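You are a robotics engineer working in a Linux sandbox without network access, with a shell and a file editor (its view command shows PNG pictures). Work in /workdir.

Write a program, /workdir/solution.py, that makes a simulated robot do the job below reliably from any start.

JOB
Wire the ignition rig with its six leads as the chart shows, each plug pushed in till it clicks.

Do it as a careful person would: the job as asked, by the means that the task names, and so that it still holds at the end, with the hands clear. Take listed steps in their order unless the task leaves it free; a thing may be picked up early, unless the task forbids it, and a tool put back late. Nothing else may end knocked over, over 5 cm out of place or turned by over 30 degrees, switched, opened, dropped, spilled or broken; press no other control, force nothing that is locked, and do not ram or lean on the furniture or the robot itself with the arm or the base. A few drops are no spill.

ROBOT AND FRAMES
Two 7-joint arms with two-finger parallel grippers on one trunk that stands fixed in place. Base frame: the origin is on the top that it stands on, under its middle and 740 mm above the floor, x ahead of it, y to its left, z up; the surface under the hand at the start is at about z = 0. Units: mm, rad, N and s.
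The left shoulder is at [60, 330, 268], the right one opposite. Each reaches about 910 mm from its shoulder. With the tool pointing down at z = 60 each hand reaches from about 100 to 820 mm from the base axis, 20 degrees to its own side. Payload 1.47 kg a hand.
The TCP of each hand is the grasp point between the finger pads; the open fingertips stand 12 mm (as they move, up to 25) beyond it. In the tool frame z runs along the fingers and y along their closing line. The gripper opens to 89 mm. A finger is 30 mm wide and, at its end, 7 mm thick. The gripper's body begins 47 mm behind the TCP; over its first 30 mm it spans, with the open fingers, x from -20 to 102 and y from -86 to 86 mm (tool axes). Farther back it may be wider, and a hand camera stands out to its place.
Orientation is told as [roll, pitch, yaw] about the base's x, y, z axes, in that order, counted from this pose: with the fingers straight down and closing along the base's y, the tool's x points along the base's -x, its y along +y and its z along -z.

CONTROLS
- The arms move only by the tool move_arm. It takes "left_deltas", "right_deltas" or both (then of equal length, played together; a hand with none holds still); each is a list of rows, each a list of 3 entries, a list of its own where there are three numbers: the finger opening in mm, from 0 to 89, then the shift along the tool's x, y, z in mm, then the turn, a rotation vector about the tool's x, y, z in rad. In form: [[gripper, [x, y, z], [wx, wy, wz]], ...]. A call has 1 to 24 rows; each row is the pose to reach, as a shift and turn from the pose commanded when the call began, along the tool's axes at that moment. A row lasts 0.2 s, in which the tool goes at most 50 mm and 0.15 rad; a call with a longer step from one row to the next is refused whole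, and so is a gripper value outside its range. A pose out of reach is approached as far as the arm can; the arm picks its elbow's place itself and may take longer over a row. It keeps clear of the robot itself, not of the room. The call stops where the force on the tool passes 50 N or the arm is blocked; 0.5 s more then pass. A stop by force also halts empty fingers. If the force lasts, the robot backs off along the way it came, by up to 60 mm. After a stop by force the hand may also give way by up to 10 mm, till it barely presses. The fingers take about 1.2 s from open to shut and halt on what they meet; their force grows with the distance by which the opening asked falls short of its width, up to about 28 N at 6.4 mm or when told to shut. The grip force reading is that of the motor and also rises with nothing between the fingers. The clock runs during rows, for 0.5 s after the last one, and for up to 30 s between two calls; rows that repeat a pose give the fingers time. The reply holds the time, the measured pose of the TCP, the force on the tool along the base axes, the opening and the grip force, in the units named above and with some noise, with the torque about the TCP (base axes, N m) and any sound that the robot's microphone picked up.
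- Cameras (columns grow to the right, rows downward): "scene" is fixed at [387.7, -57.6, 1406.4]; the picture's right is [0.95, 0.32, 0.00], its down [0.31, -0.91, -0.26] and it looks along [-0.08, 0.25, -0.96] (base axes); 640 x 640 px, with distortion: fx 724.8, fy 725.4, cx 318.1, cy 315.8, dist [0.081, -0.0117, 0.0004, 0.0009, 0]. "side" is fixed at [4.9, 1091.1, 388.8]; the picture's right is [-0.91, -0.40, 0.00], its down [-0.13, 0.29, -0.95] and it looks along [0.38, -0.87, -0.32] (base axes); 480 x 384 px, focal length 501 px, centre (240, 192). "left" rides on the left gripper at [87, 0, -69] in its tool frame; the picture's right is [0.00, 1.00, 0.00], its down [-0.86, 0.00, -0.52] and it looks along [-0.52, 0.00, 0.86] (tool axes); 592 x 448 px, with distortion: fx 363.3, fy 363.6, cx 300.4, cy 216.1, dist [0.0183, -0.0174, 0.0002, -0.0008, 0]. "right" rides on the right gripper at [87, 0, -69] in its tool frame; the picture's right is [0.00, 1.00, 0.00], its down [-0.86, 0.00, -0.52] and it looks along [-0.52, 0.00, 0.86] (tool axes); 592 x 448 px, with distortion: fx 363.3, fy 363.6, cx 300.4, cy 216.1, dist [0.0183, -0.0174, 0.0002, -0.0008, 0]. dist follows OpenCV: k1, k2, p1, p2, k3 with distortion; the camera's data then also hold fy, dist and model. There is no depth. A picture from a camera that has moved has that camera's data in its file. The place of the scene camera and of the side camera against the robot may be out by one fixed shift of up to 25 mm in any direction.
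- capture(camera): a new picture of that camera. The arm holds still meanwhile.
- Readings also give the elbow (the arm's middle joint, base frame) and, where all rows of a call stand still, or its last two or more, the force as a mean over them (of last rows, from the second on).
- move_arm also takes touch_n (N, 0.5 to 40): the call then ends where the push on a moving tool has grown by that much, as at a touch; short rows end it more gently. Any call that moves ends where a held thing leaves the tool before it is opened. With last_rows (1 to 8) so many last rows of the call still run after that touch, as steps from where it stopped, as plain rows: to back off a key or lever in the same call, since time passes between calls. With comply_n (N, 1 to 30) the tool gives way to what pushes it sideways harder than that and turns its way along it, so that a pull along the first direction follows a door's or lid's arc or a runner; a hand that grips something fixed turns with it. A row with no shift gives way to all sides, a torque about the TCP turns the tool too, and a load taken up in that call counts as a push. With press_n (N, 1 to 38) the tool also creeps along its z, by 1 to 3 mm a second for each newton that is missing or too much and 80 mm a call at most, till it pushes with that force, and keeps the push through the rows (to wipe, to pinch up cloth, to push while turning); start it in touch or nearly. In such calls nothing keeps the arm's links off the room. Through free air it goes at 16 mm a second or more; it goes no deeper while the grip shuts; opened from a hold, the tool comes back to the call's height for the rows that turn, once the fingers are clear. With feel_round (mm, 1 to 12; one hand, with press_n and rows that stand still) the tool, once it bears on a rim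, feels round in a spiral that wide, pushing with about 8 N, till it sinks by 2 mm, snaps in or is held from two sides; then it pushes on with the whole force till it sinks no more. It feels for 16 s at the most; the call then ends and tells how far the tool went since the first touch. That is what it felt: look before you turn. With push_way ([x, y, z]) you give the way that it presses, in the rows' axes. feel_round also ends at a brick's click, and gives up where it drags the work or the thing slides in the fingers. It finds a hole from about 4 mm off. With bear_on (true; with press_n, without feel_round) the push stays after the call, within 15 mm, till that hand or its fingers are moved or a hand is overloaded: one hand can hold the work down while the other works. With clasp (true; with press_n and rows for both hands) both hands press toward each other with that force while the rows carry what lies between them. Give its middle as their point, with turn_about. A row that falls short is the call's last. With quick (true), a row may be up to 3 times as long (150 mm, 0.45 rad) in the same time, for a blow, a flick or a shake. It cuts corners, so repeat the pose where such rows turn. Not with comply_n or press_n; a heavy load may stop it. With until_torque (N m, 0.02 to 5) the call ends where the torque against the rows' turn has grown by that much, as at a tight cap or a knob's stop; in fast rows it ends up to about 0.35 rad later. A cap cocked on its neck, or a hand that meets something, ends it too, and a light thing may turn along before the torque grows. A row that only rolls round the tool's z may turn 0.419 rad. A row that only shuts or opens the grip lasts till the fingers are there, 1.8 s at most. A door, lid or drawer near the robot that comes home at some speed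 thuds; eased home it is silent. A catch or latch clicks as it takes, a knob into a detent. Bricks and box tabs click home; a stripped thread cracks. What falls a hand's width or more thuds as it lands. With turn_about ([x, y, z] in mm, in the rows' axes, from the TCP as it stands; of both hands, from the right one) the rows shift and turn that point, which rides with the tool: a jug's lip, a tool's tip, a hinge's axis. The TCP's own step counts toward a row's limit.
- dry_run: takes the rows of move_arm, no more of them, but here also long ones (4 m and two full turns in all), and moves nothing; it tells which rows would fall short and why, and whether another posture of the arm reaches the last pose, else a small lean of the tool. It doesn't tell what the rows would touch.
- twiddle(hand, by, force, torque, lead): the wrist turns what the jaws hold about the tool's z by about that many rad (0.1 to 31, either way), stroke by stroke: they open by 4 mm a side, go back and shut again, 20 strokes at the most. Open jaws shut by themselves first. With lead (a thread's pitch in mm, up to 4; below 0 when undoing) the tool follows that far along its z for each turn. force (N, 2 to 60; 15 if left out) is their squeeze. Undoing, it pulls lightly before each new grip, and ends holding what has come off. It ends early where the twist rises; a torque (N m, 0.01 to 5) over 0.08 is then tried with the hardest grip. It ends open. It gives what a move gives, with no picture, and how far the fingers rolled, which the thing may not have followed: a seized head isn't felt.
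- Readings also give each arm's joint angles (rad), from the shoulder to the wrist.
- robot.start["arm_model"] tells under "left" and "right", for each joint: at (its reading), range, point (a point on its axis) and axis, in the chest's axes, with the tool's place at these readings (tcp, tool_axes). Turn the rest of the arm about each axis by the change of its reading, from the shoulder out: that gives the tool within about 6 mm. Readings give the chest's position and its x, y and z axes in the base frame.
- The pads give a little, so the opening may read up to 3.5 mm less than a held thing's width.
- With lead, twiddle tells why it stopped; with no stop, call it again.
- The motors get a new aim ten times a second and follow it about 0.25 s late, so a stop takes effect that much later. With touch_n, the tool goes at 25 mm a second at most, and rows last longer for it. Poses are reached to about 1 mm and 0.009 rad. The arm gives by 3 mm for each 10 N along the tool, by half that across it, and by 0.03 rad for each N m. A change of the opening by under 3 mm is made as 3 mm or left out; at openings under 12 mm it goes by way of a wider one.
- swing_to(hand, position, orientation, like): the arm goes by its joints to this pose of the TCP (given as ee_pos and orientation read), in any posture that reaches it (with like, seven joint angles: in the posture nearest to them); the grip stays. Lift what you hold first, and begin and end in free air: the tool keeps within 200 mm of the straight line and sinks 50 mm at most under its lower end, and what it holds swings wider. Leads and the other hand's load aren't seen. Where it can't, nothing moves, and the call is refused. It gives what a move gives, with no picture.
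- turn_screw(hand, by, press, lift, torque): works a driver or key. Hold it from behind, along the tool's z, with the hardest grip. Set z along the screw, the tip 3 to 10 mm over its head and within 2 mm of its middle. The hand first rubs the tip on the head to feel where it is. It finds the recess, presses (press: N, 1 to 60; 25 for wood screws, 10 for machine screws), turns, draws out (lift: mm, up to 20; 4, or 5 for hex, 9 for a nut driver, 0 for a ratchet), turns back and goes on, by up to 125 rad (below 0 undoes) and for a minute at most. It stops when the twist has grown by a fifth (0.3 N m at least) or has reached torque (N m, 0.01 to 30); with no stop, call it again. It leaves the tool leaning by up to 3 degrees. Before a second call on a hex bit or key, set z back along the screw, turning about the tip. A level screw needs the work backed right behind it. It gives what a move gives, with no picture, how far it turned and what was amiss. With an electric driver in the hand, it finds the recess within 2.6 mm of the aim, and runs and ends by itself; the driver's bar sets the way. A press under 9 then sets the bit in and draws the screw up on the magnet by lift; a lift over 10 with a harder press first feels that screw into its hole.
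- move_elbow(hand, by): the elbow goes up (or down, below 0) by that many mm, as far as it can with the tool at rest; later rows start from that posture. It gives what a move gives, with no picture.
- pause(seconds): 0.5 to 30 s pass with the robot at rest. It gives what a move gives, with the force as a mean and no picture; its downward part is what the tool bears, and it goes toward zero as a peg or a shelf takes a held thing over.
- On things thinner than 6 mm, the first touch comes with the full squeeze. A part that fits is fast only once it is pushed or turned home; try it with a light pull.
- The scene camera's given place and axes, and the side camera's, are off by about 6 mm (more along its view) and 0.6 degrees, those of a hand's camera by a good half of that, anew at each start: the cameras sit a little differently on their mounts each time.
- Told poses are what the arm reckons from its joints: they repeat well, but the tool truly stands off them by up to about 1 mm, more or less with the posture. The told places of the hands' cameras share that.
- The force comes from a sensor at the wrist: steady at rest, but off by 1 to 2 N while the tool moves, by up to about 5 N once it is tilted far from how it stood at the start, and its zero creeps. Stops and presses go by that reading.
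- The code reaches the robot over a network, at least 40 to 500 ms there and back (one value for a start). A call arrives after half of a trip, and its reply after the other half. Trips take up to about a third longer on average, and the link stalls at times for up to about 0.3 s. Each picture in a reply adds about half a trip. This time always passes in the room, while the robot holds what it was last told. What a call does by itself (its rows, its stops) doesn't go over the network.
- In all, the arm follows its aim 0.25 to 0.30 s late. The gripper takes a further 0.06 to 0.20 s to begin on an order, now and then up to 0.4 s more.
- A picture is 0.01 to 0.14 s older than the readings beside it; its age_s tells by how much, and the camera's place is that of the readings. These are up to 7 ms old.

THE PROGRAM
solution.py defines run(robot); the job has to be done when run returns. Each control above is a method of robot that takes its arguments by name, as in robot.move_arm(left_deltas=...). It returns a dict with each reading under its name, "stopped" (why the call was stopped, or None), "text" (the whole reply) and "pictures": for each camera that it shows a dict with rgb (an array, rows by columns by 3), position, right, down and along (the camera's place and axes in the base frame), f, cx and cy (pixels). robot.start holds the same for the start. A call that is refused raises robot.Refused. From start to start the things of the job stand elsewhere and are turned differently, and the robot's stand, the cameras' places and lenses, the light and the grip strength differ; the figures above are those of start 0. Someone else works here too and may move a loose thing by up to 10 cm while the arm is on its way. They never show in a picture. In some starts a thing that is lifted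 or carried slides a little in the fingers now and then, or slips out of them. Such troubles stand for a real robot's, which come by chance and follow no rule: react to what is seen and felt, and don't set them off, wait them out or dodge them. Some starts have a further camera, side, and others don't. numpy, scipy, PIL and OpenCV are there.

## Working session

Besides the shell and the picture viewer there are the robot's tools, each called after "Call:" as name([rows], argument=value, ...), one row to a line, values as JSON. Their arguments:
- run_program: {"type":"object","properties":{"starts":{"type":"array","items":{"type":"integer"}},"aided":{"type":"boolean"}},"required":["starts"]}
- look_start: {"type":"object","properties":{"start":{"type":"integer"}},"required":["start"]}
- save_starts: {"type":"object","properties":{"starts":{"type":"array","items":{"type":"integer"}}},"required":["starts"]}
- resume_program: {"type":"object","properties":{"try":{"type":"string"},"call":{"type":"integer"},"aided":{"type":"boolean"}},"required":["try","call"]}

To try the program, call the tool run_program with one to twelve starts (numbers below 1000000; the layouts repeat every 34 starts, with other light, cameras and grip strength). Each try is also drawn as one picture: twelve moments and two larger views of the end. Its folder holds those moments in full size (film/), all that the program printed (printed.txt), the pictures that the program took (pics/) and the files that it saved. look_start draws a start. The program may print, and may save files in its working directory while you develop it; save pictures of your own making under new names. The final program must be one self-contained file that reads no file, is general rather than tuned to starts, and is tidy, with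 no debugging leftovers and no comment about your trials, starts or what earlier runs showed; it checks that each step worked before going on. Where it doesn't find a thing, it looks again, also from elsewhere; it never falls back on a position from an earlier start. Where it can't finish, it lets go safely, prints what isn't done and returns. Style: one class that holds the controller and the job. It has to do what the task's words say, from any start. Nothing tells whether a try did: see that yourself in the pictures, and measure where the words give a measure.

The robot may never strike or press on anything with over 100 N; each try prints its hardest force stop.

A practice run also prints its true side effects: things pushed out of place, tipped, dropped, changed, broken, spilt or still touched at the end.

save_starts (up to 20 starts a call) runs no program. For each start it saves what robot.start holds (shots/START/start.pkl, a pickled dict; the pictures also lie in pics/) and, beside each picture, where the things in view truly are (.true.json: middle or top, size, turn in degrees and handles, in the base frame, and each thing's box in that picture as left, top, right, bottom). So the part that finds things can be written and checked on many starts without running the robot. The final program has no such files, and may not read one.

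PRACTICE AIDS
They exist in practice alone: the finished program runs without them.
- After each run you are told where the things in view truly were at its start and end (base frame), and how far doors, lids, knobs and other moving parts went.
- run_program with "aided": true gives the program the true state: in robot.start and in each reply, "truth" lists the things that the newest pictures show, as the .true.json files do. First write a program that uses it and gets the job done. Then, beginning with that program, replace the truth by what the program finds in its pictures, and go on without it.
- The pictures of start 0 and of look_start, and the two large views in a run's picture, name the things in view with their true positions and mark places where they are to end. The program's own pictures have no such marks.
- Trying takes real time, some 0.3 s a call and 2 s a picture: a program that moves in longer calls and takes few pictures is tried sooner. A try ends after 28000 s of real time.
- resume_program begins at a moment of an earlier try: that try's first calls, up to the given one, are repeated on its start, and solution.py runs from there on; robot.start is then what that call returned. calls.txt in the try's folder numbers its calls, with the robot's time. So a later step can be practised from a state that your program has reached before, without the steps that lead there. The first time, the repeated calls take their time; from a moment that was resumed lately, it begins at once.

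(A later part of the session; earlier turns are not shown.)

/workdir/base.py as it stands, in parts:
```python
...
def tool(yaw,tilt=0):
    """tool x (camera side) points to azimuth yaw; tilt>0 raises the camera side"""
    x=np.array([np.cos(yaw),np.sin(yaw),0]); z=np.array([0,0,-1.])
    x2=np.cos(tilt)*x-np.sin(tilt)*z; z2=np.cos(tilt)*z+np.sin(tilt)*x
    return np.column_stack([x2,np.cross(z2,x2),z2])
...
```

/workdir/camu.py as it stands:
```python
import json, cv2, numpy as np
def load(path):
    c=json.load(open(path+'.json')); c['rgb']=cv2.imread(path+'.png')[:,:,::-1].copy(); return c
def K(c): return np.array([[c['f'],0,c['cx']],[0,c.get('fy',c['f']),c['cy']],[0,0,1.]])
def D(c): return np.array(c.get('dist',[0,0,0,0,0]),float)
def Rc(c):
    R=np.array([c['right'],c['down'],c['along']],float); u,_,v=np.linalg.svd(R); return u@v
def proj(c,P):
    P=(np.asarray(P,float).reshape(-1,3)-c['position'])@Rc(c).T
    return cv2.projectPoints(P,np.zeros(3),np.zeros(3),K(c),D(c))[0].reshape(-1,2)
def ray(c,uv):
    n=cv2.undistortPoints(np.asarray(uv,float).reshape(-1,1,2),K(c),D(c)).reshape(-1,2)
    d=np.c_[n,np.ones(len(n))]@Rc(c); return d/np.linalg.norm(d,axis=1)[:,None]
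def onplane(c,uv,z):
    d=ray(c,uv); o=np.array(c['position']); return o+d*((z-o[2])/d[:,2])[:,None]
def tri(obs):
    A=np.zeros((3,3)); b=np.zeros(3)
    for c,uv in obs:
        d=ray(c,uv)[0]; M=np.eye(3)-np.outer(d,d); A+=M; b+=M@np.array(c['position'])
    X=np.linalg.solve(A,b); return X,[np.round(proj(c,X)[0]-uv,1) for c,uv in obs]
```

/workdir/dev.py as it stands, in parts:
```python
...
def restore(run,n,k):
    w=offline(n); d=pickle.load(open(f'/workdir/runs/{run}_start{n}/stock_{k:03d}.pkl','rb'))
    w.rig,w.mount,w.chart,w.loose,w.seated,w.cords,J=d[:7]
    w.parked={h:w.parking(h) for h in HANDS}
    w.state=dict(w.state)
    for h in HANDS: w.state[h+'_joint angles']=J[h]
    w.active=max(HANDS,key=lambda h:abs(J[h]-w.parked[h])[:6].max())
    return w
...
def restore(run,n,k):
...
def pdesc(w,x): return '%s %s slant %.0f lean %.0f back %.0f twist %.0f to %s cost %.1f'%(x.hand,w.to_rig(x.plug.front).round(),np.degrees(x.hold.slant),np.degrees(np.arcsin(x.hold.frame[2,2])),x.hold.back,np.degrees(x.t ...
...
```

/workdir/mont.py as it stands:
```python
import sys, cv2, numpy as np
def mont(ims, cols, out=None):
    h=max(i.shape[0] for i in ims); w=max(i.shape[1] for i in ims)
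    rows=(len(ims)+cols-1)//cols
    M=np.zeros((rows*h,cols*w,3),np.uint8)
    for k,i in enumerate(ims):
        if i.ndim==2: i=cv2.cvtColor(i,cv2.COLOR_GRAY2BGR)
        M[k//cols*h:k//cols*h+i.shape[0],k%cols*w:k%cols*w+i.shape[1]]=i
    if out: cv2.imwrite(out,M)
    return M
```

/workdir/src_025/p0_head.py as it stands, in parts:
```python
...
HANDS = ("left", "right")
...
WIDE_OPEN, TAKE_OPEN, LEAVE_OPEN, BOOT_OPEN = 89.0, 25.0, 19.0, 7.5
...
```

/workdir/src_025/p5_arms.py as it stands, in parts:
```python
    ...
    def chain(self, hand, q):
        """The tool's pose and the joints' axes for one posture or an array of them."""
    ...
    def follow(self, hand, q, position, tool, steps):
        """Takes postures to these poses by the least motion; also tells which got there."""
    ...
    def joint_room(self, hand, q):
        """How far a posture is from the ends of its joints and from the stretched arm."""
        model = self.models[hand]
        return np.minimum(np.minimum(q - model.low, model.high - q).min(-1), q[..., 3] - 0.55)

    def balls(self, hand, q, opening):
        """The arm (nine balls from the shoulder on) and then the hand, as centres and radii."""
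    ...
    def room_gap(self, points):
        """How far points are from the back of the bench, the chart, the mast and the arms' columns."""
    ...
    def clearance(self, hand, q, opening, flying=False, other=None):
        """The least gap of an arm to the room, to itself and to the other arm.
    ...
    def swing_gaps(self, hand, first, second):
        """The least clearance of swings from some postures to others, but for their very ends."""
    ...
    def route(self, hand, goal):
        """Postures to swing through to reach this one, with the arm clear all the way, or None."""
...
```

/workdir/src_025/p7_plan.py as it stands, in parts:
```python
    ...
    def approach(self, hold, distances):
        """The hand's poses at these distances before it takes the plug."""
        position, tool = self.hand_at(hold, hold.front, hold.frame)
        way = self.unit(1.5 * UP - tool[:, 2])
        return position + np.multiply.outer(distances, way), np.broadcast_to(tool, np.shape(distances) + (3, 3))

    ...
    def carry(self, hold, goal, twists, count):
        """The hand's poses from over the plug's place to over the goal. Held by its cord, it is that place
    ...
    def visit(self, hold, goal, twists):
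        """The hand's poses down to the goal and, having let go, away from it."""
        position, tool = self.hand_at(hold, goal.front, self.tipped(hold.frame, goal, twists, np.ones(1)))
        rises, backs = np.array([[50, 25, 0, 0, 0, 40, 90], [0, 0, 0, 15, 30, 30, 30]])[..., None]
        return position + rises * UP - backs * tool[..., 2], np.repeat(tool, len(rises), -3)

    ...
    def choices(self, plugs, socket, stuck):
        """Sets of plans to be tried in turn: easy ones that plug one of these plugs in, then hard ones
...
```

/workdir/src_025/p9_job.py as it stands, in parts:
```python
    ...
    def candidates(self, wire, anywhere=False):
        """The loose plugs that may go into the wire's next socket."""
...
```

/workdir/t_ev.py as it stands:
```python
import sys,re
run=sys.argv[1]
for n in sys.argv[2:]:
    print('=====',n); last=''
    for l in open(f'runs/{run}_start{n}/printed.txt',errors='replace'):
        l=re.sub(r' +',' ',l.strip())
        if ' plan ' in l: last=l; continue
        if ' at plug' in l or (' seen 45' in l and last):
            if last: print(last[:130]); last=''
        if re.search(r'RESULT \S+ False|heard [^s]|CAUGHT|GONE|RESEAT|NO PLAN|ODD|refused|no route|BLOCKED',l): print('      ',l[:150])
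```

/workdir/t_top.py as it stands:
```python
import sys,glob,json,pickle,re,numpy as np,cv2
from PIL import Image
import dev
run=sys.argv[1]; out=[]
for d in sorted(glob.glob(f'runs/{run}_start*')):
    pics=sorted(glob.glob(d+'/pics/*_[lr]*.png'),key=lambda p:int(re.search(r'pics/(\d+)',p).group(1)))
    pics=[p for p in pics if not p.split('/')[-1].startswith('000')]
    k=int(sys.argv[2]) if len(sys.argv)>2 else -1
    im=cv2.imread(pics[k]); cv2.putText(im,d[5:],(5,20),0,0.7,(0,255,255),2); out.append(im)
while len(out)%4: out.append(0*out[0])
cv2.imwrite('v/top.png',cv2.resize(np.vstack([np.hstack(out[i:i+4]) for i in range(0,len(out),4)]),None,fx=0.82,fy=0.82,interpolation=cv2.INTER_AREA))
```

View /workdir/runs/025_start72/film.png

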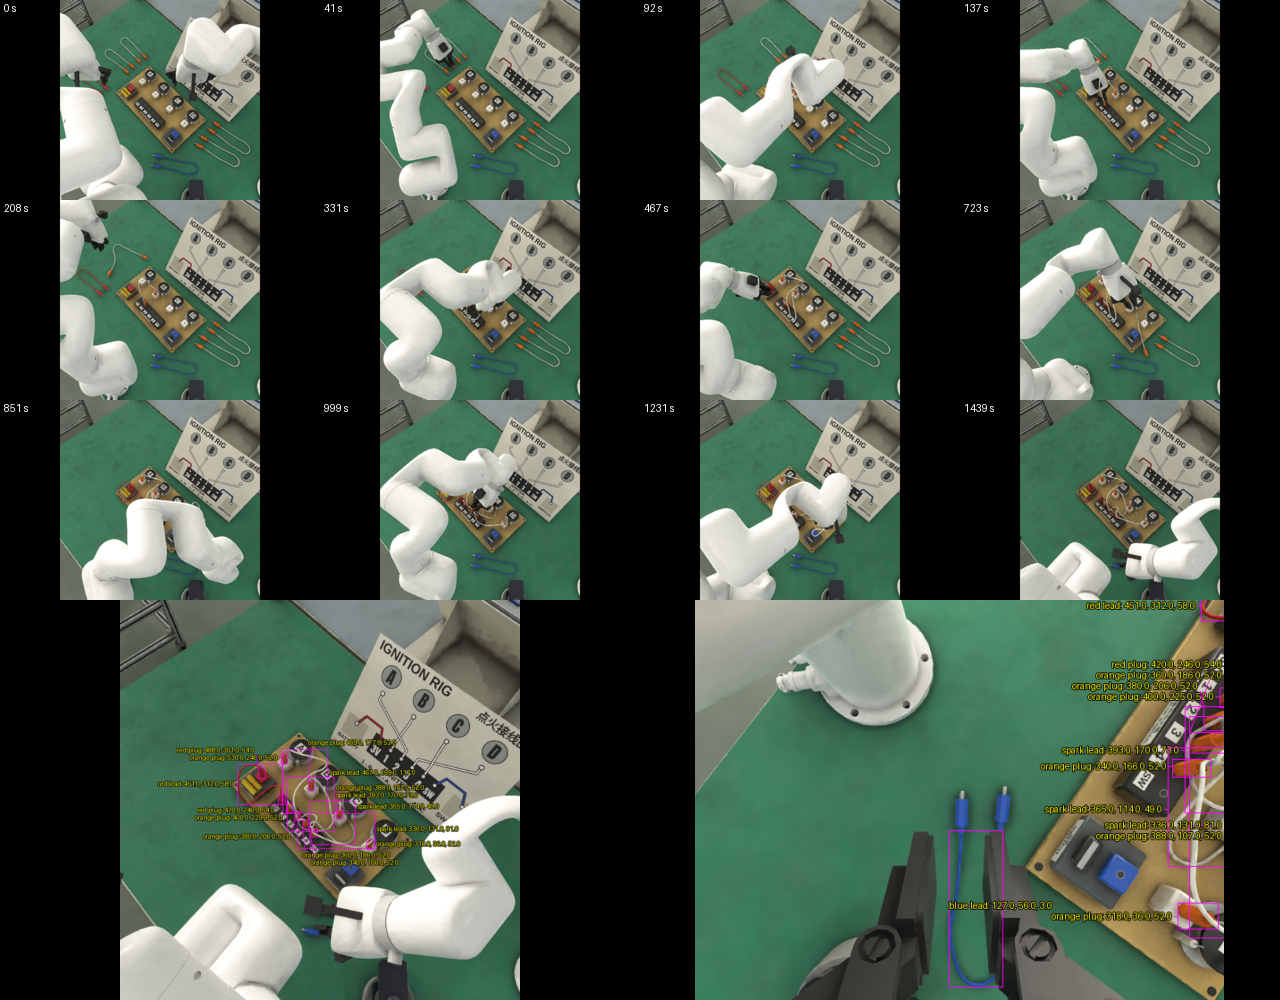

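```bash
cd /workdir; n=$(grep -n "no route right \[ 2.79" runs/025_start72/printed.txt | head -1 | cut -d: -f1); sed -n "$((n-28)),$((n+2))p" runs/025_start72/printed.txt | grep -v "seated\|  cord" | cut -c1-330; tail -12 runs/025_start72/calls.txt | cut -c1-260; grep -c "no route" runs/025_start*/printed.txt
```

```text
1276.6 look left [ -21. -159.   21.] cost 0.6
1284.0    plug blue [-177.2 -162.1    7.1] az 126 pitch -0 support 0.91
1284.0 plan right blue [-211. -187.    7.] to switch slant 55 lean 0 twist 150 back 28 height 110 cost 4.3 (hold 1.3)
1306.2    swing left [-0.95 -0.95  0.    2.15  0.    1.95 -1.3 ] off [ 0.02  0.   -0.01  0.   -0.01  0.    0.01] 
1307.6    swing right [ 0.25 -0.98  0.14  2.23 -0.04  1.72  1.4 ] off [-0.04 -0.    0.02  0.    0.02 -0.   -0.02] 
1309.8    swing right [ 1.14 -0.6  -0.02  1.99  0.04  1.05  0.23] off [-0.04  0.    0.02 -0.    0.02  0.   -0.02] 
1310.7    swing right [ 1.1  -0.6   0.01  1.99  0.07  1.02  0.21] off [-0.03  0.    0.02 -0.    0.02  0.01 -0.01] 
1311.6    swing right [ 1.07 -0.6   0.03  1.99  0.09  1.    0.2 ] off [ 0.    0.   -0.   -0.   -0.    0.01  0.  ] 
1313.7    swing right [ 1.19 -0.06  0.27  2.77  0.09 -0.17 -0.03] off [-0.01 -0.    0.   -0.   -0.03  0.    0.03] 
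1316.6    seen 45 [ 1.03  0.   -0.35] [-0.   -0.01] support 0.89 2 pic 149
1318.5    seen 14 [-0.15  0.    0.06] [-0.    0.08] support 0.91 3 pic 150
1321.2    at plug [-0.19  0.14  0.25] [ 0.6 -0.6  0. ]
1322.3    width 13.3 26.1
1329.6    ODD STOP ['right hand out of reach, approached as far as the arm can: row 20 (row 20: joint 1 at its end (1 is at the shoulder); short by 2.0 mm and 0.087 rad)'] [ 0.5 -0.1 -0.9] [-12.61   6.31  -1.67] [ 3.07 -0.83 -1.58  2.12 -0.89  1.12 -0.37]
1329.6 RESULT switch False 13.3
1347.0 look right [-186. -186.   10.] cost 2.2
1347.0    no route right [ 2.79 -1.13 -1.13  2.51 -1.47  1.06  0.98] [ 1.28 -0.72 -0.35  2.8   0.73  0.58 -1.05]
1347.0 look right [-186. -186.   10.] cost 2.3
1347.0    no route right [ 2.79 -1.13 -1.13  2.51 -1.47  1.06  0.98] [ 1.05  0.   -0.45  2.17  0.91  1.4  -2.09]
770 1336.3 s move_arm
771 1337.2 s move_arm
772 1339.0 s move_arm
773 1347.0 s move_arm
774 1356.2 s move_arm
775 1367.7 s move_arm
776 1379.8 s move_arm
777 1391.3 s move_arm
778 1403.2 s move_arm
779 1414.8 s move_arm
780 1427.0 s move_arm
781 1438.6 s move_arm
runs/025_start102/printed.txt:0
runs/025_start125/printed.txt:0
runs/025_start134/printed.txt:0
runs/025_start72/printed.txt:215
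runs/025_start75/printed.txt:6
runs/025_start78/printed.txt:3
runs/025_start83/printed.txt:1
runs/025_start87/printed.txt:1
runs/025_start89/printed.txt:0
runs/025_start90/printed.txt:0
runs/025_start97/printed.txt:1
runs/025_start98/printed.txt:1
```

```bash
cd /workdir; grep -h "no route" runs/02[135]_start*/printed.txt runs/019_start*/printed.txt -H | sed 's/printed.txt: *[0-9.]* *no route//' | awk '{k=$1" "$2" "$3" "$4" "$5; if(!(k in s)){s[k]=1; print}}' | cut -c1-170
cat > t_route.py <<'E'
from dev import *
w=restore('025',72,147); w.note=lambda *a:None
h='right'; s=np.array([ 2.79,-1.13,-1.13,2.51,-1.47,1.06,0.98]); w.state['right_joint angles']=s
w.state['left_joint angles']=np.r_[w.parked['left'][:6],-1.3]
w.opening={'left':89,'right':19}
g=np.array([-0.16,-0.95,0,2.15,0,1.95,0.98])
print(w.models[h].low,w.models[h].high)
for t in np.linspace(0,1,11):
    q=s+t*(g-s); c,r=w.balls(h,q,19)
    rg=w.room_gap(c[2:])-r[2:]
    own=np.linalg.norm(c[7:,None]-c[None,:3],axis=-1)-r[7:,None]-r[:3]
    print('%.1f'%t,w.chain(h,q).tcp.round(),w.chain(h,q).tool[:,2].round(2),'clear %.0f'%w.clearance(h,q,19,True),'room %.0f (%d)'%(rg.min(),rg.argmin()+2),'own %.0f'%own.min())
print(w.swing_gaps(h,s,g)); t=time.time(); print(w.route(h,g),time.time()-t)
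E
python t_route.py
```

```text
runs/021_start71/ left [ 1.39 -0.67 -0.3   2.54 -0.17  0.87  0.44] [ 0.79  0.47  1.01  2.14 -1.15  1.52  2.58]
runs/021_start77/ left [ 1.77 -0.5  -0.75  2.41 -0.36  0.76  0.48] [ 1.29  0.45 -0.1   1.82 -0.67  1.05  2.06]
runs/021_start77/ right [ 0.86 -0.15 -0.03  2.09  0.38  1.33 -2.46] [ 1.01 -0.19  0.19  2.56  0.05  0.77  0.14]
runs/021_start77/ left [-0.89 -0.95 -0.02  2.15 -0.02  1.95 -1.46] [ 1.19  0.19  0.29  2.14 -0.41  1.36  2.7 ]
runs/021_start86/ right [ 1.38 -0.15 -0.28  2.15 -0.41  0.89  0.49] [ 0.32 -0.52  0.56  2.93  1.53  0.88 -2.18]
runs/021_start94/ left [ 0.52  0.18  0.27  1.84  0.56  1.16 -1.83] [ 1.17  0.28  0.18  2.23 -1.6   0.82  2.33]
runs/021_start94/ left [ 0.96 -0.78  0.    2.66 -0.22  0.93  1.1 ] [ 0.8   0.33  0.64  2.02 -0.56  1.48  2.77]
runs/021_start94/ right [ 0.61 -0.08  0.13  2.04  0.13  0.9   1.45] [ 1.21 -0.56 -0.    2.91 -0.59  0.66 -0.56]
runs/021_start94/ left [-0.9  -0.95 -0.02  2.15 -0.01  1.95 -1.45] [ 1.01 -0.02  0.34  2.38 -0.55  0.84  0.81]
runs/021_start94/ left [-0.74  0.29  0.69  1.88  0.54  0.75 -1.19] [ 1.44 -0.01  0.06  2.37  0.    0.78 -0.64]
runs/023_start107/ right [ 0.79 -0.39  0.29  2.32 -0.3   1.2   1.14] [-0.16 -0.95  0.    2.15  0.    1.95  1.14]
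runs/023_start107/ right [ 0.87 -0.37  0.28  2.3  -0.3   1.23  1.21] [-0.16 -0.95  0.    2.15  0.    1.95  1.21]
runs/025_start72/ right [ 0.61 -0.08  0.13  2.04  0.12  0.9   1.46] [ 0.66 -0.55 -0.09  2.91  0.73  0.91 -2.05]
runs/025_start72/ right [ 2.79 -1.13 -1.13  2.51 -1.47  1.06  0.98] [ 1.28 -0.72 -0.35  2.8   0.73  0.58 -1.05]
runs/025_start75/ left [ 1.26  0.16 -0.41  1.76  0.42  1.41 -1.58] [ 0.54  0.49  0.95  1.93 -0.53  1.57 -0.07]
runs/025_start75/ left [ 0.75 -0.13 -0.09  2.09  0.41  1.13 -1.04] [ 1.97 -0.36  0.15  2.82 -0.57  1.27  2.56]
runs/025_start78/ right [ 0.61 -0.08  0.13  2.04  0.13  0.9   1.45] [ 1.57  0.2  -0.42  2.32 -0.54  1.43  2.66]
runs/025_start78/ left [-0.96 -0.95  0.    2.15  0.    1.95 -0.98] [ 0.94 -0.75  1.36  2.81 -0.06  1.14  2.15]
runs/025_start83/ right [ 1.35 -0.65 -0.21  2.59 -0.21  0.81 -0.33] [ 1.52 -0.04 -0.82  2.93 -0.96 -0.61  0.25]
runs/025_start87/ left [ 0.94 -1.2  -1.96  3.12 -2.48  0.41 -2.42] [ 0.66 -0.2  -0.5   2.2   0.43  1.53 -2.27]
runs/025_start97/ right [ 0.79 -0.34  0.3   2.28 -0.31  1.2   1.17] [ 1.53  0.28 -0.45  2.21 -0.44  1.49  2.67]
runs/025_start98/ left [ 0.74  0.19  0.24  1.76  0.34  1.33 -1.45] [ 0.59  0.36  1.02  2.11 -0.77  1.4  -0.5 ]
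runs/019_start100/ right [ 0.78 -0.22  0.11  2.26  0.15  0.72 -0.8 ] [ 0.31 -0.66  0.59  3.02  1.64  0.83 -2.07]
runs/019_start73/ left [ 0.53 -0.13  0.15  2.04  0.34  1.46 -1.72] [ 0.81 -0.42  0.76  2.69 -0.09  1.25  2.51]
runs/019_start73/ right [ 0.63 -0.07  0.11  2.04  0.12  0.9   1.45] [ 0.03 -0.33  1.48  2.68 -0.09 -0.03  0.69]
runs/019_start73/ left [-0.9  -0.95 -0.02  2.15 -0.02  1.95 -1.46] [ 0.3  -1.28  1.13  2.81  0.72  1.45  1.65]
runs/019_start73/ left [ 1.11  0.11 -0.29  1.78  0.38  1.44 -1.6 ] [ 1.92 -1.55 -1.01  2.94 -1.01  1.66 -0.02]
runs/019_start73/ right [ 0.01 -0.95  0.    2.15 -0.    1.95  1.5 ] [ 1.39  0.28 -0.09  2.    0.03  0.87 -0.09]
runs/019_start73/ left [ 1.28 -1.01 -0.01  2.7  -0.4   1.46  2.13] [ 1.62 -0.25 -0.47  2.78 -0.55  1.51  2.91]
runs/019_start82/ left [ 0.09  0.13  0.61  1.78  0.25  1.47 -1.67] [ 1.07  0.08  0.03  2.26 -0.    0.8  -0.55]
runs/019_start82/ right [ 0.64 -0.08  0.1   2.04  0.12  0.9   1.46] [-0.15 -0.75  1.04  3.03  2.28  0.22 -1.55]
runs/019_start82/ left [-0.92 -0.95 -0.01  2.15 -0.01  1.95 -0.33] [ 1.36  0.28 -0.02  2.09 -0.89  0.76  1.89]
runs/019_start82/ right [ 0.16 -0.95  0.    2.15 -0.    1.95 -1.5 ] [ 0.87 -0.52  0.25  3.06 -1.38  0.78  2.38]
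[-3.05 -2.02 -3.05 -0.05 -3.05 -1.66 -3.05] [3.05 2.06 3.05 3.16 3.05 3.11 3.05]
0.0 [124. 125. 240.] [ 0.09  0.57 -0.82] clear -52 room -52 (3) own 160
0.1 [239.  78. 270.] [ 0.24  0.48 -0.84] clear -82 room -82 (3) own 167
0.2 [326.   2. 298.] [ 0.34  0.37 -0.87] clear -89 room -89 (3) own 174
0.3 [377. -88. 324.] [ 0.38  0.24 -0.89] clear -72 room -72 (3) own 180
0.4 [ 395. -178.  348.] [ 0.38  0.13 -0.92] clear -39 room -39 (4) own 187
0.5 [ 385. -258.  370.] [ 0.34  0.04 -0.94] clear -1 room -1 (23) own 193
0.6 [ 354. -318.  389.] [ 0.28 -0.02 -0.96] clear -35 room -35 (23) own 196
0.7 [ 313. -356.  404.] [ 0.21 -0.06 -0.98] clear -43 room -43 (23) own 176
0.8 [ 272. -372.  416.] [ 0.13 -0.06 -0.99] clear -32 room -32 (23) own 147
0.9 [ 237. -370.  425.] [ 0.06 -0.04 -1.  ] clear -11 room -11 (23) own 123
1.0 [ 215. -355.  430.] [-0.01  0.   -1.  ] clear 13 room 13 (23) own 108
-inf
None 0.06515836715698242
```

```bash
cd /workdir; cat > t_reh.py <<'E'
from dev import *
w=restore('025',72,147); w.note=lambda *a:None
wire=('blue','switch','SW'); plugs=w.candidates(wire)
for i,c in enumerate(w.choices(plugs,'switch',False)):
    if c:
        c=sorted(c,key=lambda p:p.cost)
        for p in c[:8]: print(i,pdesc(w,p),p.q)
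        x=c[0]; q=np.array([[1.19,-0.06,0.27,2.77,0.09,-0.17,-0.03]])
        down=w.approach(x.hold,np.tile([60,30,0,40],(1,1)))
        parts=zip(down,w.carry(x.hold,x.goal,np.array([x.twist]),16),w.visit(x.hold,x.goal,np.array([x.twist])))
        P,T=[np.concatenate(part,1) for part in parts]
        for i in range(P.shape[1]):
            last=q; q,r=w.follow(x.hand,q,P[:,i],T[:,i],3)
            print('   ',i,P[0,i].round(),r[0],'dq %.2f'%abs(q-last).max(),'room %.2f'%w.joint_room(x.hand,q)[0],'gap %.0f'%w.clearance(x.hand,q,TAKE_OPEN,False,w.parked[HANDS[x.hand=='left']])[0],q[0].round(2))
        break
E
python t_reh.py; grep -h "ODD STOP" runs/02[135]_start*/printed.txt runs/019_start*/printed.txt -H | grep -v "left the tool" | sed 's/printed.txt://; s/hand out of reach, approached as far as the arm can//' | cut -c6-300
```

```text
1 right [-211. -187.    7.] slant 55 lean 0 back 28 twist 150 to switch cost 4.3 [ 1.19 -0.06  0.27  2.77  0.09 -0.17 -0.03]
1 left [-211. -187.    7.] slant 55 lean 0 back 28 twist -190 to switch cost 4.7 [ 0.18 -0.59  1.24  2.56  0.26  1.39  2.49]
1 left [-211. -187.    7.] slant 55 lean 0 back 28 twist -180 to switch cost 4.8 [ 0.18 -0.59  1.24  2.56  0.26  1.39  2.49]
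1 right [-211. -187.    7.] slant 70 lean 0 back 31 twist 117 to  [ -49. -337.    9.] az -88 pitch -0 cost 6.4 [ 1.35 -0.03  0.09  2.53 -0.02  0.29  0.04]
1 right [-211. -187.    7.] slant 70 lean 0 back 31 twist 137 to  [  13. -334.    9.] az -69 pitch -0 cost 6.5 [ 1.35 -0.03  0.09  2.53 -0.02  0.29  0.04]
1 left [-177. -162.    7.] slant 90 lean -0 back 33 twist -115 to  [  61. -268.    9.] az 11 pitch -0 cost 6.6 [ 0.17 -1.29  0.91  2.96  0.87  1.4   1.72]
1 right [-211. -187.    7.] slant 70 lean 0 back 31 twist 146 to  [ -49. -337.    9.] az -88 pitch -0 cost 6.7 [ 1.35 -0.03  0.09  2.53 -0.02  0.29  0.04]
1 right [-177. -162.    7.] slant 70 lean -0 back 22 twist -18 to  [-236.  135.    9.] az 108 pitch -0 cost 6.7 [ 1.3   0.    0.05  2.49  0.07  0.3  -0.13]
    0 [122. 128.  88.] True dq 0.25 room 0.44 gap 16 [ 1.1   0.13  0.43  2.72  0.34 -0.33 -0.26]
    1 [124. 136.  59.] True dq 0.14 room 0.48 gap 11 [ 1.13  0.27  0.4   2.68  0.36 -0.43 -0.3 ]
    2 [125. 143.  30.] True dq 0.14 room 0.53 gap 4 [ 1.14  0.41  0.38  2.63  0.35 -0.52 -0.32]
    3 [123. 133.  69.] True dq 0.18 room 0.46 gap 11 [ 1.11  0.23  0.42  2.7   0.36 -0.4  -0.3 ]
    4 [125. 143. 134.] True dq 0.26 room 0.49 gap 32 [ 1.03 -0.01  0.5   2.67  0.38 -0.14 -0.29]
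    5 [138. 139. 136.] True dq 0.41 room 0.58 gap 28 [ 1.25 -0.04  0.21  2.58  0.61  0.11 -0.7 ]
    6 [151. 136. 139.] True dq 0.22 room 0.66 gap 23 [ 1.21 -0.03  0.17  2.5   0.49  0.32 -0.81]
    7 [162. 134. 141.] True dq 0.18 room 0.76 gap 18 [ 1.18 -0.    0.14  2.4   0.37  0.5  -0.89]
    8 [172. 132. 143.] True dq 0.15 room 0.85 gap 14 [ 1.16  0.04  0.13  2.31  0.24  0.66 -0.97]
    9 [181. 131. 145.] True dq 0.12 room 0.94 gap 13 [ 1.16  0.08  0.12  2.22  0.13  0.78 -1.04]
    10 [189. 129. 146.] True dq 0.12 room 1.01 gap 15 [ 1.17  0.12  0.12  2.15  0.01  0.86 -1.11]
    11 [196. 126. 147.] True dq 0.12 room 1.04 gap 22 [ 1.19  0.14  0.13  2.12 -0.11  0.92 -1.18]
    12 [201. 123. 148.] True dq 0.12 room 1.04 gap 30 [ 1.21  0.14  0.14  2.12 -0.24  0.93 -1.24]
    13 [206. 119. 148.] True dq 0.13 room 1.01 gap 19 [ 1.23  0.12  0.14  2.15 -0.37  0.92 -1.29]
    14 [211. 113. 148.] True dq 0.14 room 0.94 gap 17 [ 1.24  0.08  0.14  2.22 -0.51  0.87 -1.33]
    15 [216. 107. 147.] True dq 0.16 room 0.85 gap 20 [ 1.25  0.03  0.14  2.31 -0.67  0.79 -1.34]
    16 [221.  99. 147.] True dq 0.20 room 0.74 gap 36 [ 1.24 -0.02  0.13  2.41 -0.87  0.69 -1.33]
    17 [227.  90. 145.] True dq 0.26 room 0.64 gap 30 [ 1.22 -0.08  0.12  2.52 -1.13  0.57 -1.26]
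    18 [234.  80. 144.] True dq 0.36 room 0.56 gap 27 [ 1.17 -0.13  0.09  2.6  -1.48  0.45 -1.11]
    19 [242.  70. 142.] True dq 0.49 room 0.52 gap 41 [ 1.13 -0.16  0.06  2.64 -1.97  0.37 -0.83]
    20 [251.  59. 140.] True dq 0.57 room 0.48 gap 67 [ 1.14 -0.18 -0.01  2.67 -2.54  0.36 -0.43]
    21 [251.  59. 120.] True dq 0.07 room 0.46 gap 67 [ 1.16 -0.11 -0.01  2.68 -2.59  0.42 -0.36]
    22 [251.  59.  95.] True dq 0.08 room 0.41 gap 57 [ 1.18 -0.03 -0.01  2.68 -2.65  0.5  -0.28]
    23 [251.  59.  70.] True dq 0.09 room 0.37 gap 48 [ 1.19  0.06  0.    2.68 -2.69  0.58 -0.21]
    24 [243.  50.  79.] True dq 0.06 room 0.39 gap 44 [ 1.19 -0.    0.    2.72 -2.66  0.57 -0.23]
    25 [235.  40.  87.] True dq 0.07 room 0.39 gap 41 [ 1.2  -0.07  0.01  2.76 -2.63  0.55 -0.26]
    26 [235.  40. 127.] True dq 0.15 room 0.40 gap 59 [ 1.17 -0.22 -0.    2.76 -2.54  0.41 -0.4 ]
    27 [235.  40. 177.] True dq 0.24 room 0.42 gap 68 [ 1.09 -0.37  0.02  2.74 -2.35  0.24 -0.64]
021_start74/ 293.4    ODD STOP ['right : row 6 (row 6: the arm would meet the other arm; short by 7.0 mm and 0.0 rad)'] [ 0.   1.  -0.5] [ 3.57 -6.58 10.31] [ 1.08  0.43  0.47  2.06 -1.    1.67  2.67]
021_start76/ 808.1    ODD STOP ["left : row 1 (row 1: the arm would meet the robot's body; short by 4.0 mm and 0.105 rad)"] [0.6 0.  0.1] [-2.31  3.3   1.7 ] [-1.43 -0.61  0.44  3.15  0.57  0.68  0.73]
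021_start76/ 809.1    ODD STOP ["left : row 2 (row 2: the arm would meet the robot's body; short by 5.0 mm and 0.035 rad)"] [ 0.7 -0.1  0.2] [-2.31  3.3  15.7 ] [-1.43 -0.61  0.44  3.15  0.57  0.68  0.73]
021_start79/1319.8    ODD STOP ["right : row 2 (row 2: the arm would meet the robot's body; short by 9.0 mm and 0.0 rad)"] [ 0.1  0.3 -0.2] [-24.42 -54.6   27.57] [-0.3  -0.78  0.32  3.09  1.17  0.75  1.37]
021_start84/ 315.3    ODD STOP ['right : row 4 (row 4: joint 6, 7 at its end (1 is at the shoulder); short by 10.0 mm and 0.0 rad)'] [-0.3 -0.1 -0.9] [ 0.58  1.27 10.29] [ 0.85  0.77 -1.07  2.98 -1.13 -1.66 -3.06]
021_start86/1496.3    ODD STOP [] [-1.   0.3 -1. ] [ 3.36  4.15 -1.6 ] [-0.39 -0.04  0.1   2.54  0.52  1.1   0.55]
021_start94/1912.2    ODD STOP ['left : row 5 (row 5: joint 4 at its end (1 is at the shoulder); short by 10.0 mm and 0.0 rad)'] [-0.9 -0.6 -0.9] [10.55  0.6  10.06] [ 0.36 -1.83 -2.26  3.16 -1.36  1.12 -0.99]
021_start94/2147.3    ODD STOP [] [-0.6  0.1  0.3] [-4.59 -1.9  -3.67] [ 0.43 -0.24  0.26  2.73  0.11  0.66 -0.03]
021_start94/2730.9    ODD STOP ['right : row 8 (row 8: the arm would meet the other arm; short by 5.0 mm and 0.0 rad)'] [ 1.5 -0.2  1.5] [ -0.09   0.16 -52.9 ] [ 1.28  0.14  0.06  1.99 -0.01  1.   -1.75]
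023_start141/ 349.0    ODD STOP ['left : row 6 (row 6: the arm would meet the other arm; short by 6.0 mm and 0.0 rad)'] [ 0.1  0.8 -0.2] [3.43 5.27 9.9 ] [ 1.24  0.42  0.29  2.05 -0.94  1.62  2.63]
025_start125/1294.5    ODD STOP ["right : row 12 (row 12: the arm would meet the robot's body; short by 5.0 mm and 0.0 rad)"] [0.7 0.1 0.1] [ 4.06  3.32 27.95] [ 0.71 -0.84 -1.32  3.16 -0.85  0.27  2.49]
025_start72/1329.6    ODD STOP ['right : row 20 (row 20: joint 1 at its end (1 is at the shoulder); short by 2.0 mm and 0.087 rad)'] [ 0.5 -0.1 -0.9] [-12.61   6.31  -1.67] [ 3.07 -0.83 -1.58  2.12 -0.89  1.12 -0.37]
025_start87/1745.7    ODD STOP ["left : row 3 (row 3: the arm would meet the robot's body; short by 5.0 mm and 0.0 rad)"] [-0.6 -0.8  0.4] [ 7.64 -5.2  -7.74] [ 0.95 -1.2  -1.97  3.12 -2.5   0.42 -2.42]
025_start87/1746.7    ODD STOP ["left : row 1 (row 1: the arm would meet the robot's body; short by 6.0 mm and 0.0 rad)"] [-0.7 -0.7  0. ] [  -0.1    0.  -156.4] [ 0.94 -1.2  -1.96  3.12 -2.48  0.41 -2.42]
019_start100/ 160.2    ODD STOP [] [ 0.  -0.5  0.3] [0.1  1.9  7.02] [-1.39  0.28  1.07  2.75  1.08 -0.41  2.25]
019_start100/ 162.5    ODD STOP [] [-0.4 -0.4  0. ] [-0.23 -1.73 -7.3 ] [-1.52 -0.06  1.22  2.79  1.21 -0.08  2.28]
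019_start70/ 294.8    ODD STOP [] [-0.1  0.  -0.2] [-3.3 -3.7  1.6] [ 1.33 -1.25 -0.48  2.73 -0.56  1.67 -1.08]
019_start92/1228.4    ODD STOP ['right : row 16 (row 16: the arm is stretched; short by 10.0 mm and 0.0 rad)'] [-0.1 -1.1 -0.7] [ -0.61  -2.36 -38.5 ] [ 1.2   1.13  0.12  0.38 -0.11  1.64  0.21]
```

```bash
cd /workdir; python t_ev.py 025 102 125 87 97 | sed 's/ lean -\?0//; s/height [0-9]* //' | cut -c1-135; grep -c "AGAIN" runs/025_start*/printed.txt | tr '\n' ' '; grep -h "RESEAT\|GONE" -H runs/025_start*/printed.txt | cut -c6-100
```

```text
===== 102
27.3 plan left orange [113. 306. 7.] to B slant 35 twist 0 back 22 cost 0.5 (hold 0.5)
139.4 plan left orange [ 53. 303. 6.] to 1 slant 55 twist -180 back 28 cost 2.9 (hold 1.3)
268.3 plan left orange [-18. 255. 6.] to A slant 35 twist 20 back 22 cost 0.7 (hold 0.5) HOIST [ 39. 384. 6.]
377.7 plan left orange [ 19. 150. 41.] to A slant 35 twist 0 back 22 cost 6.1 (hold 0.1) HOIST [ 67. 408. 6.]
       398.0 heard pop
       398.0 ODD STOP ['stopped in row 4 (left hand): the held thing left the tool; the commanded pose is now the measured one'] [-0.5 
       440.8 RESULT A False 0.0
473.5 plan left orange [ 31. 137. 44.] to A slant 35 twist -20 back 22 cost 0.1 (hold 0.0) HOIST [ 39. 359. 7.]
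586.5 plan left orange [ 8. 396. 7.] to 2 slant 35 twist -100 back 22 cost 2.3 (hold 1.3)
       610.8 heard thud
       610.8 ODD STOP ['stopped in row 8 (left hand): the held thing left the tool; the commanded pose is now the measured one'] [-1.2 
       610.8 RESULT 2 False 0.0
626.6 plan left orange [ 9. 411. 7.] to 2 slant 35 twist -60 back 22 cost 3.6 (hold 1.7)
710.3 plan left red [-147. 310. 7.] to battery slant 35 twist -130 back 22 cost 1.8 (hold 0.5)
780.6 plan left red [-107. 242. 6.] to [-91. 433. 9.] slant -90 twist -28 back 33 cost 3.2 (hold 0.6)
846.7 plan left red [-84. 425. 7.] to 3V slant 35 twist -20 back 22 cost 1.3 (hold 0.5)
921.6 plan left orange [ -18. -307. 7.] to C slant 45 twist -60 back 24 cost 1.2 (hold 0.8)
996.0 plan left orange [ 42. -282. 6.] to 4 slant 45 twist -70 back 24 cost 0.7 (hold 0.5)
       1142.6 RESULT 4 False 13.3
1174.1 plan left orange [ 34. -271. 6.] to 4 slant 35 twist 10 back 22 cost 0.3 (hold 0.3)
1211.5 plan left orange [ 34. -271. 7.] to [ 42. -311. 9.] slant -90 twist -6 back 33 cost 3.1 (hold 0.5)
1261.7 plan left orange [ 42. -301. 7.] to 4 slant 55 twist -50 back 28 cost 2.0 (hold 1.3)
1342.0 plan left orange [ 199. -251. 7.] to D slant 35 twist 10 back 22 cost 0.6 (hold 0.5)
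1425.0 plan left orange [ 230. -266. 7.] to 3 slant 35 twist 10 back 22 cost 1.0 (hold 0.5)
       1488.6 heard pop
       1643.1 RESULT 3 False 13.3
1676.2 plan left orange [ 217. -268. 7.] to [ 189. -359. 9.] slant 90 twist -36 back 33 cost 3.7 (hold 0.5)
1733.0 plan right orange [ 182. -350. 7.] to 3 slant 35 twist 50 back 22 cost 3.0 (hold 0.5)
1967.3 plan right blue [ -58. -267. 7.] to switch slant 45 twist -150 back 24 cost 2.1 (hold 0.8)
2048.2 plan right blue [ -94. -240. 6.] to SW slant -55 twist -60 back 28 cost 1.8 (hold 1.5)
       2111.2 RESULT SW False 12.8
2141.5 plan right blue [ -98. -233. 7.] to [ 76. -401. 9.] slant -70 twist 41 back 22 cost 3.9 (hold 0.8)
2198.3 plan right blue [ 52. -314. 7.] to [ 131. -370. 9.] slant -90 twist 20 back 33 cost 3.1 (hold 0.5)
2247.4 plan right blue [ 97. -332. 7.] to SW slant 35 twist 50 back 22 cost 2.9 (hold 1.7)
===== 125
27.2 plan right orange [ 6. 257. 7.] to B slant -65 twist 0 back 30 cost 2.1 (hold 1.8)
102.8 plan right orange [ 62. 228. 7.] to 1 slant -55 twist -10 back 28 cost 1.3 (hold 1.3)
181.5 plan right orange [171. 269. 7.] to [ 1. 328. 9.] slant -90 twist -136 back 33 cost 4.2 (hold 0.5)
239.0 plan right orange [ 0. 320. 7.] to A slant 45 twist -20 back 24 cost 0.8 (hold 0.8)
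313.9 plan right orange [ 26. 221. 7.] to 2 slant 35 lean -21 twist -140 back 22 cost 1.9 (hold 1.0)
455.4 plan right red [-36. 267. 7.] to [133. 309. 9.] slant 90 twist 54 back 33 cost 3.4 (hold 0.5)
514.9 plan right red [134. 308. 7.] to battery slant 45 twist 90 back 24 cost 1.2 (hold 0.8)
583.6 plan right red [-103. 240. 7.] to [ -7. 332. 9.] slant -90 twist -26 back 33 cost 3.4 (hold 0.1)
634.0 plan right red [-11. 319. 7.] to 3V slant 45 twist 30 back 24 cost 1.9 (hold 1.4)
710.1 plan right orange [ -8. -277. 7.] to C slant -65 twist 150 back 30 cost 2.8 (hold 1.8)
790.0 plan right orange [ 33. -254. 7.] to 4 slant 55 twist 0 back 28 cost 1.8 (hold 1.8)
870.7 plan right orange [ 155. -281. 7.] to [ -86. -431. 9.] slant -90 twist 93 back 33 cost 3.8 (hold 0.5)
929.3 plan right orange [ -85. -431. 7.] to D slant 55 twist 30 back 28 cost 1.5 (hold 1.3)
1010.5 plan right orange [ 19. -150. 41.] to D slant 35 twist -10 back 22 cost 6.2 (hold 0.0) HOIST [ 96. -380. 
       1057.4 heard pop
1153.2 plan right orange [ 120. -381. 7.] to 3 slant 35 twist -100 back 22 cost 3.1 (hold 0.5)
       1286.8 heard pop
       1294.5 ODD STOP ["right hand out of reach, approached as far as the arm can: row 12 (row 12: the arm would meet the robot's body
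       1320.5 heard pop
       1363.3 heard pop
       1396.8 heard pop
       1448.3 RESULT 3 False 12.7
1482.8 plan right orange [ 117. -355. 7.] to [ -16. -383. 9.] slant -90 twist 42 back 33 cost 5.5 (hold 0.5)
1536.8 plan right orange [ -4. -358. 17.] to [ 39. -384. 9.] slant 90 twist -123 back 22 cost 7.7 (hold 0.8)
1592.7 plan right orange [ 19. -150. 41.] to D slant 35 twist -10 back 22 cost 9.0 (hold 0.0) HOIST [ -73. -379.
       1613.6 heard pop
1709.8 plan right orange [ -36. -350. 7.] to [-237. -253. 9.] slant 90 twist 24 back 33 cost 8.2 (hold 0.5)
1766.8 plan right orange [-186. -243. 7.] to 3 slant 35 twist -110 back 22 cost 4.2 (hold 0.5)
1920.5 plan right blue [ -74. -304. 7.] to switch slant 35 twist 20 back 22 cost 2.1 (hold 0.5)
1989.0 plan right blue [-120. -256. 7.] to [-128. -362. 9.] slant 90 twist -7 back 33 cost 2.4 (hold 0.5)
2040.3 plan right blue [-128. -362. 7.] to SW slant 35 twist 80 back 22 cost 1.7 (hold 0.9)
===== 87
26.4 plan left orange [ -3. 270. 6.] to B slant -55 twist 0 back 28 cost 1.5 (hold 1.5)
110.1 plan left orange [ 55. 246. 6.] to 1 slant 45 twist 70 back 24 cost 0.8 (hold 0.6)
189.9 plan left orange [ 85. 296. 7.] to [-209. 261. 9.] slant -90 twist -71 back 33 cost 2.8 (hold 0.5)
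247.1 plan left orange [131. 297. 7.] to A slant 35 twist 30 back 22 cost 0.6 (hold 0.5) HOIST [-210. 311. 7.]
376.0 plan left orange [-232. 289. 7.] to 2 slant 35 twist -160 back 22 cost 2.0 (hold 0.5)
589.9 plan left red [-81. 271. 7.] to battery slant 45 twist 0 back 24 cost 1.2 (hold 0.8)
662.6 plan left red [-23. 262. 7.] to [-33. 386. 9.] slant 90 twist -21 back 33 cost 2.0 (hold 0.5)
715.5 plan left red [-34. 385. 7.] to 3V slant 45 twist 40 back 24 cost 0.9 (hold 0.8)
793.9 plan left orange [ 30. -290. 7.] to [ 201. -274. 9.] slant 90 twist -52 back 33 cost 4.1 (hold 0.5)
858.2 plan left orange [ -16. -293. 7.] to [ -9. -336. 9.] slant -90 twist 34 back 33 cost 4.9 (hold 0.5)
923.0 plan left orange [ -8. -334. 7.] to [ 2. -246. 9.] slant -90 twist -20 back 33 cost 6.1 (hold 0.5)
989.8 plan right orange [ 201. -166. 7.] to C slant 45 twist -40 back 24 cost 2.3 (hold 0.8) HOIST [ 124. -303. 
1141.8 plan left orange [ 73. -334. 7.] to 4 slant 45 twist -10 back 24 cost 2.6 (hold 1.7)
       1394.0 RESULT 4 False 12.9
1426.6 plan left orange [ 75. -330. 7.] to 4 slant 45 twist -30 back 24 cost 2.0 (hold 0.8)
1515.2 plan left orange [ 209. -270. 7.] to [ 209. -311. 9.] slant -90 twist -37 back 33 cost 4.3 (hold 0.5)
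1575.1 plan left orange [ 209. -308. 7.] to D slant 55 twist -50 back 28 cost 3.9 (hold 1.3)
1668.9 plan left orange [ -8. -228. 8.] to 3 slant 35 lean -39 twist -80 back 22 cost 4.0 (hold 1.5)
       1745.7 ODD STOP ["left hand out of reach, approached as far as the arm can: row 3 (row 3: the arm would meet the robot's body; s
       1746.7 ODD STOP ["left hand out of reach, approached as far as the arm can: row 1 (row 1: the arm would meet the robot's body; s
       1746.7 no route left [ 0.94 -1.2 -1.96 3.12 -2.48 0.41 -2.42] [ 0.66 -0.2 -0.5 2.2 0.43 1.53 -2.27]
1758.6 plan left blue [ -48. -246. 7.] to [ 159. -287. 9.] slant 90 twist -63 back 33 cost 3.0 (hold 0.5)
1822.2 plan left blue [ 159. -285. 7.] to switch slant 45 twist -90 back 24 cost 1.1 (hold 0.8)
1897.4 plan right blue [-184. -230. 7.] to SW slant 35 twist 70 back 22 cost 2.8 (hold 1.2)
===== 97
32.6 plan left orange [ -7. 293. 7.] to B slant -65 twist 0 back 30 cost 2.0 (hold 1.8)
127.5 plan left orange [ 51. 268. 7.] to 1 slant 45 twist 60 back 24 cost 0.7 (hold 0.6)
220.6 plan left orange [112. 296. 7.] to [-211. 344. 9.] slant -90 twist -83 back 33 cost 3.1 (hold 0.5)
288.2 plan left orange [151. 302. 7.] to A slant 35 twist -10 back 22 cost 1.1 (hold 0.5) HOIST [-261. 195. 7.]
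473.8 plan left orange [-242. 209. 7.] to 2 slant -45 twist 100 back 24 cost 1.6 (hold 1.0)
569.2 plan left red [-176. 216. 9.] to battery slant 35 twist 30 back 22 cost 0.7 (hold 0.5)
655.5 plan left red [-128. 211. 7.] to [-233. 342. 9.] slant -90 lean -22 twist -33 back 106 cost 4.3 (hold 1.6)
723.2 plan left red [-229. 291. 7.] to 3V slant 35 twist -90 back 22 cost 1.2 (hold 0.5)
823.6 plan left orange [ -6. -296. 7.] to C slant -65 twist 190 back 30 cost 3.9 (hold 1.8)
938.6 plan left orange [ 43. -269. 7.] to [ 13. -310. 9.] slant 90 twist 12 back 33 cost 2.8 (hold 0.5)
995.9 plan left orange [ 11. -309. 7.] to 4 slant 45 twist -10 back 24 cost 2.0 (hold 1.1)
1094.7 plan right orange [ 185. -277. 7.] to D slant -75 twist -120 back 32 cost 4.7 (hold 2.5)
1222.6 plan right orange [ 145. -245. 7.] to [ 182. -318. 9.] slant -90 twist 4 back 33 cost 5.0 (hold 0.5)
       1303.8 no route right [ 0.79 -0.34 0.3 2.28 -0.31 1.2 1.17] [ 1.53 0.28 -0.45 2.21 -0.44 1.49 2.67]
1303.8 plan left orange [ 179. -319. 7.] to 3 slant 35 twist 30 back 22 cost 4.0 (hold 0.5)
1396.5 plan left blue [ -63. -250. 7.] to [ 109. -310. 9.] slant 90 twist -68 back 33 cost 3.4 (hold 0.5)
1470.9 plan left blue [ 108. -309. 7.] to switch slant 45 twist -90 back 24 cost 1.1 (hold 0.8)
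1558.7 plan right blue [-131. -232. 7.] to [ 160. -312. 9.] slant -70 twist 88 back 22 cost 5.3 (hold 1.1)
1621.6 plan right blue [ 97. -277. 7.] to [ 107. -318. 9.] slant 70 twist -3 back 31 cost 4.6 (hold 0.7)
1685.7 plan left blue [ 82. -298. 7.] to SW slant 45 twist -50 back 24 cost 3.6 (hold 0.8)
runs/025_start102/printed.txt:15 runs/025_start125/printed.txt:10 runs/025_start134/printed.txt:2 runs/025_start72/printed.txt:7 runs/025_start75/printed.txt:0 runs/025_start78/printed.txt:1 runs/025_start83/printed.txt:7 runs/025_start87/printed.txt:10 runs/025_start89/printed.txt:4 runs/025_start90/printed.txt:1 runs/025_start97/printed.txt:1 runs/025_start98/printed.txt:0 
```

```bash
cd /workdir; python t_top.py 025 -8
```

```text
(no output)
```

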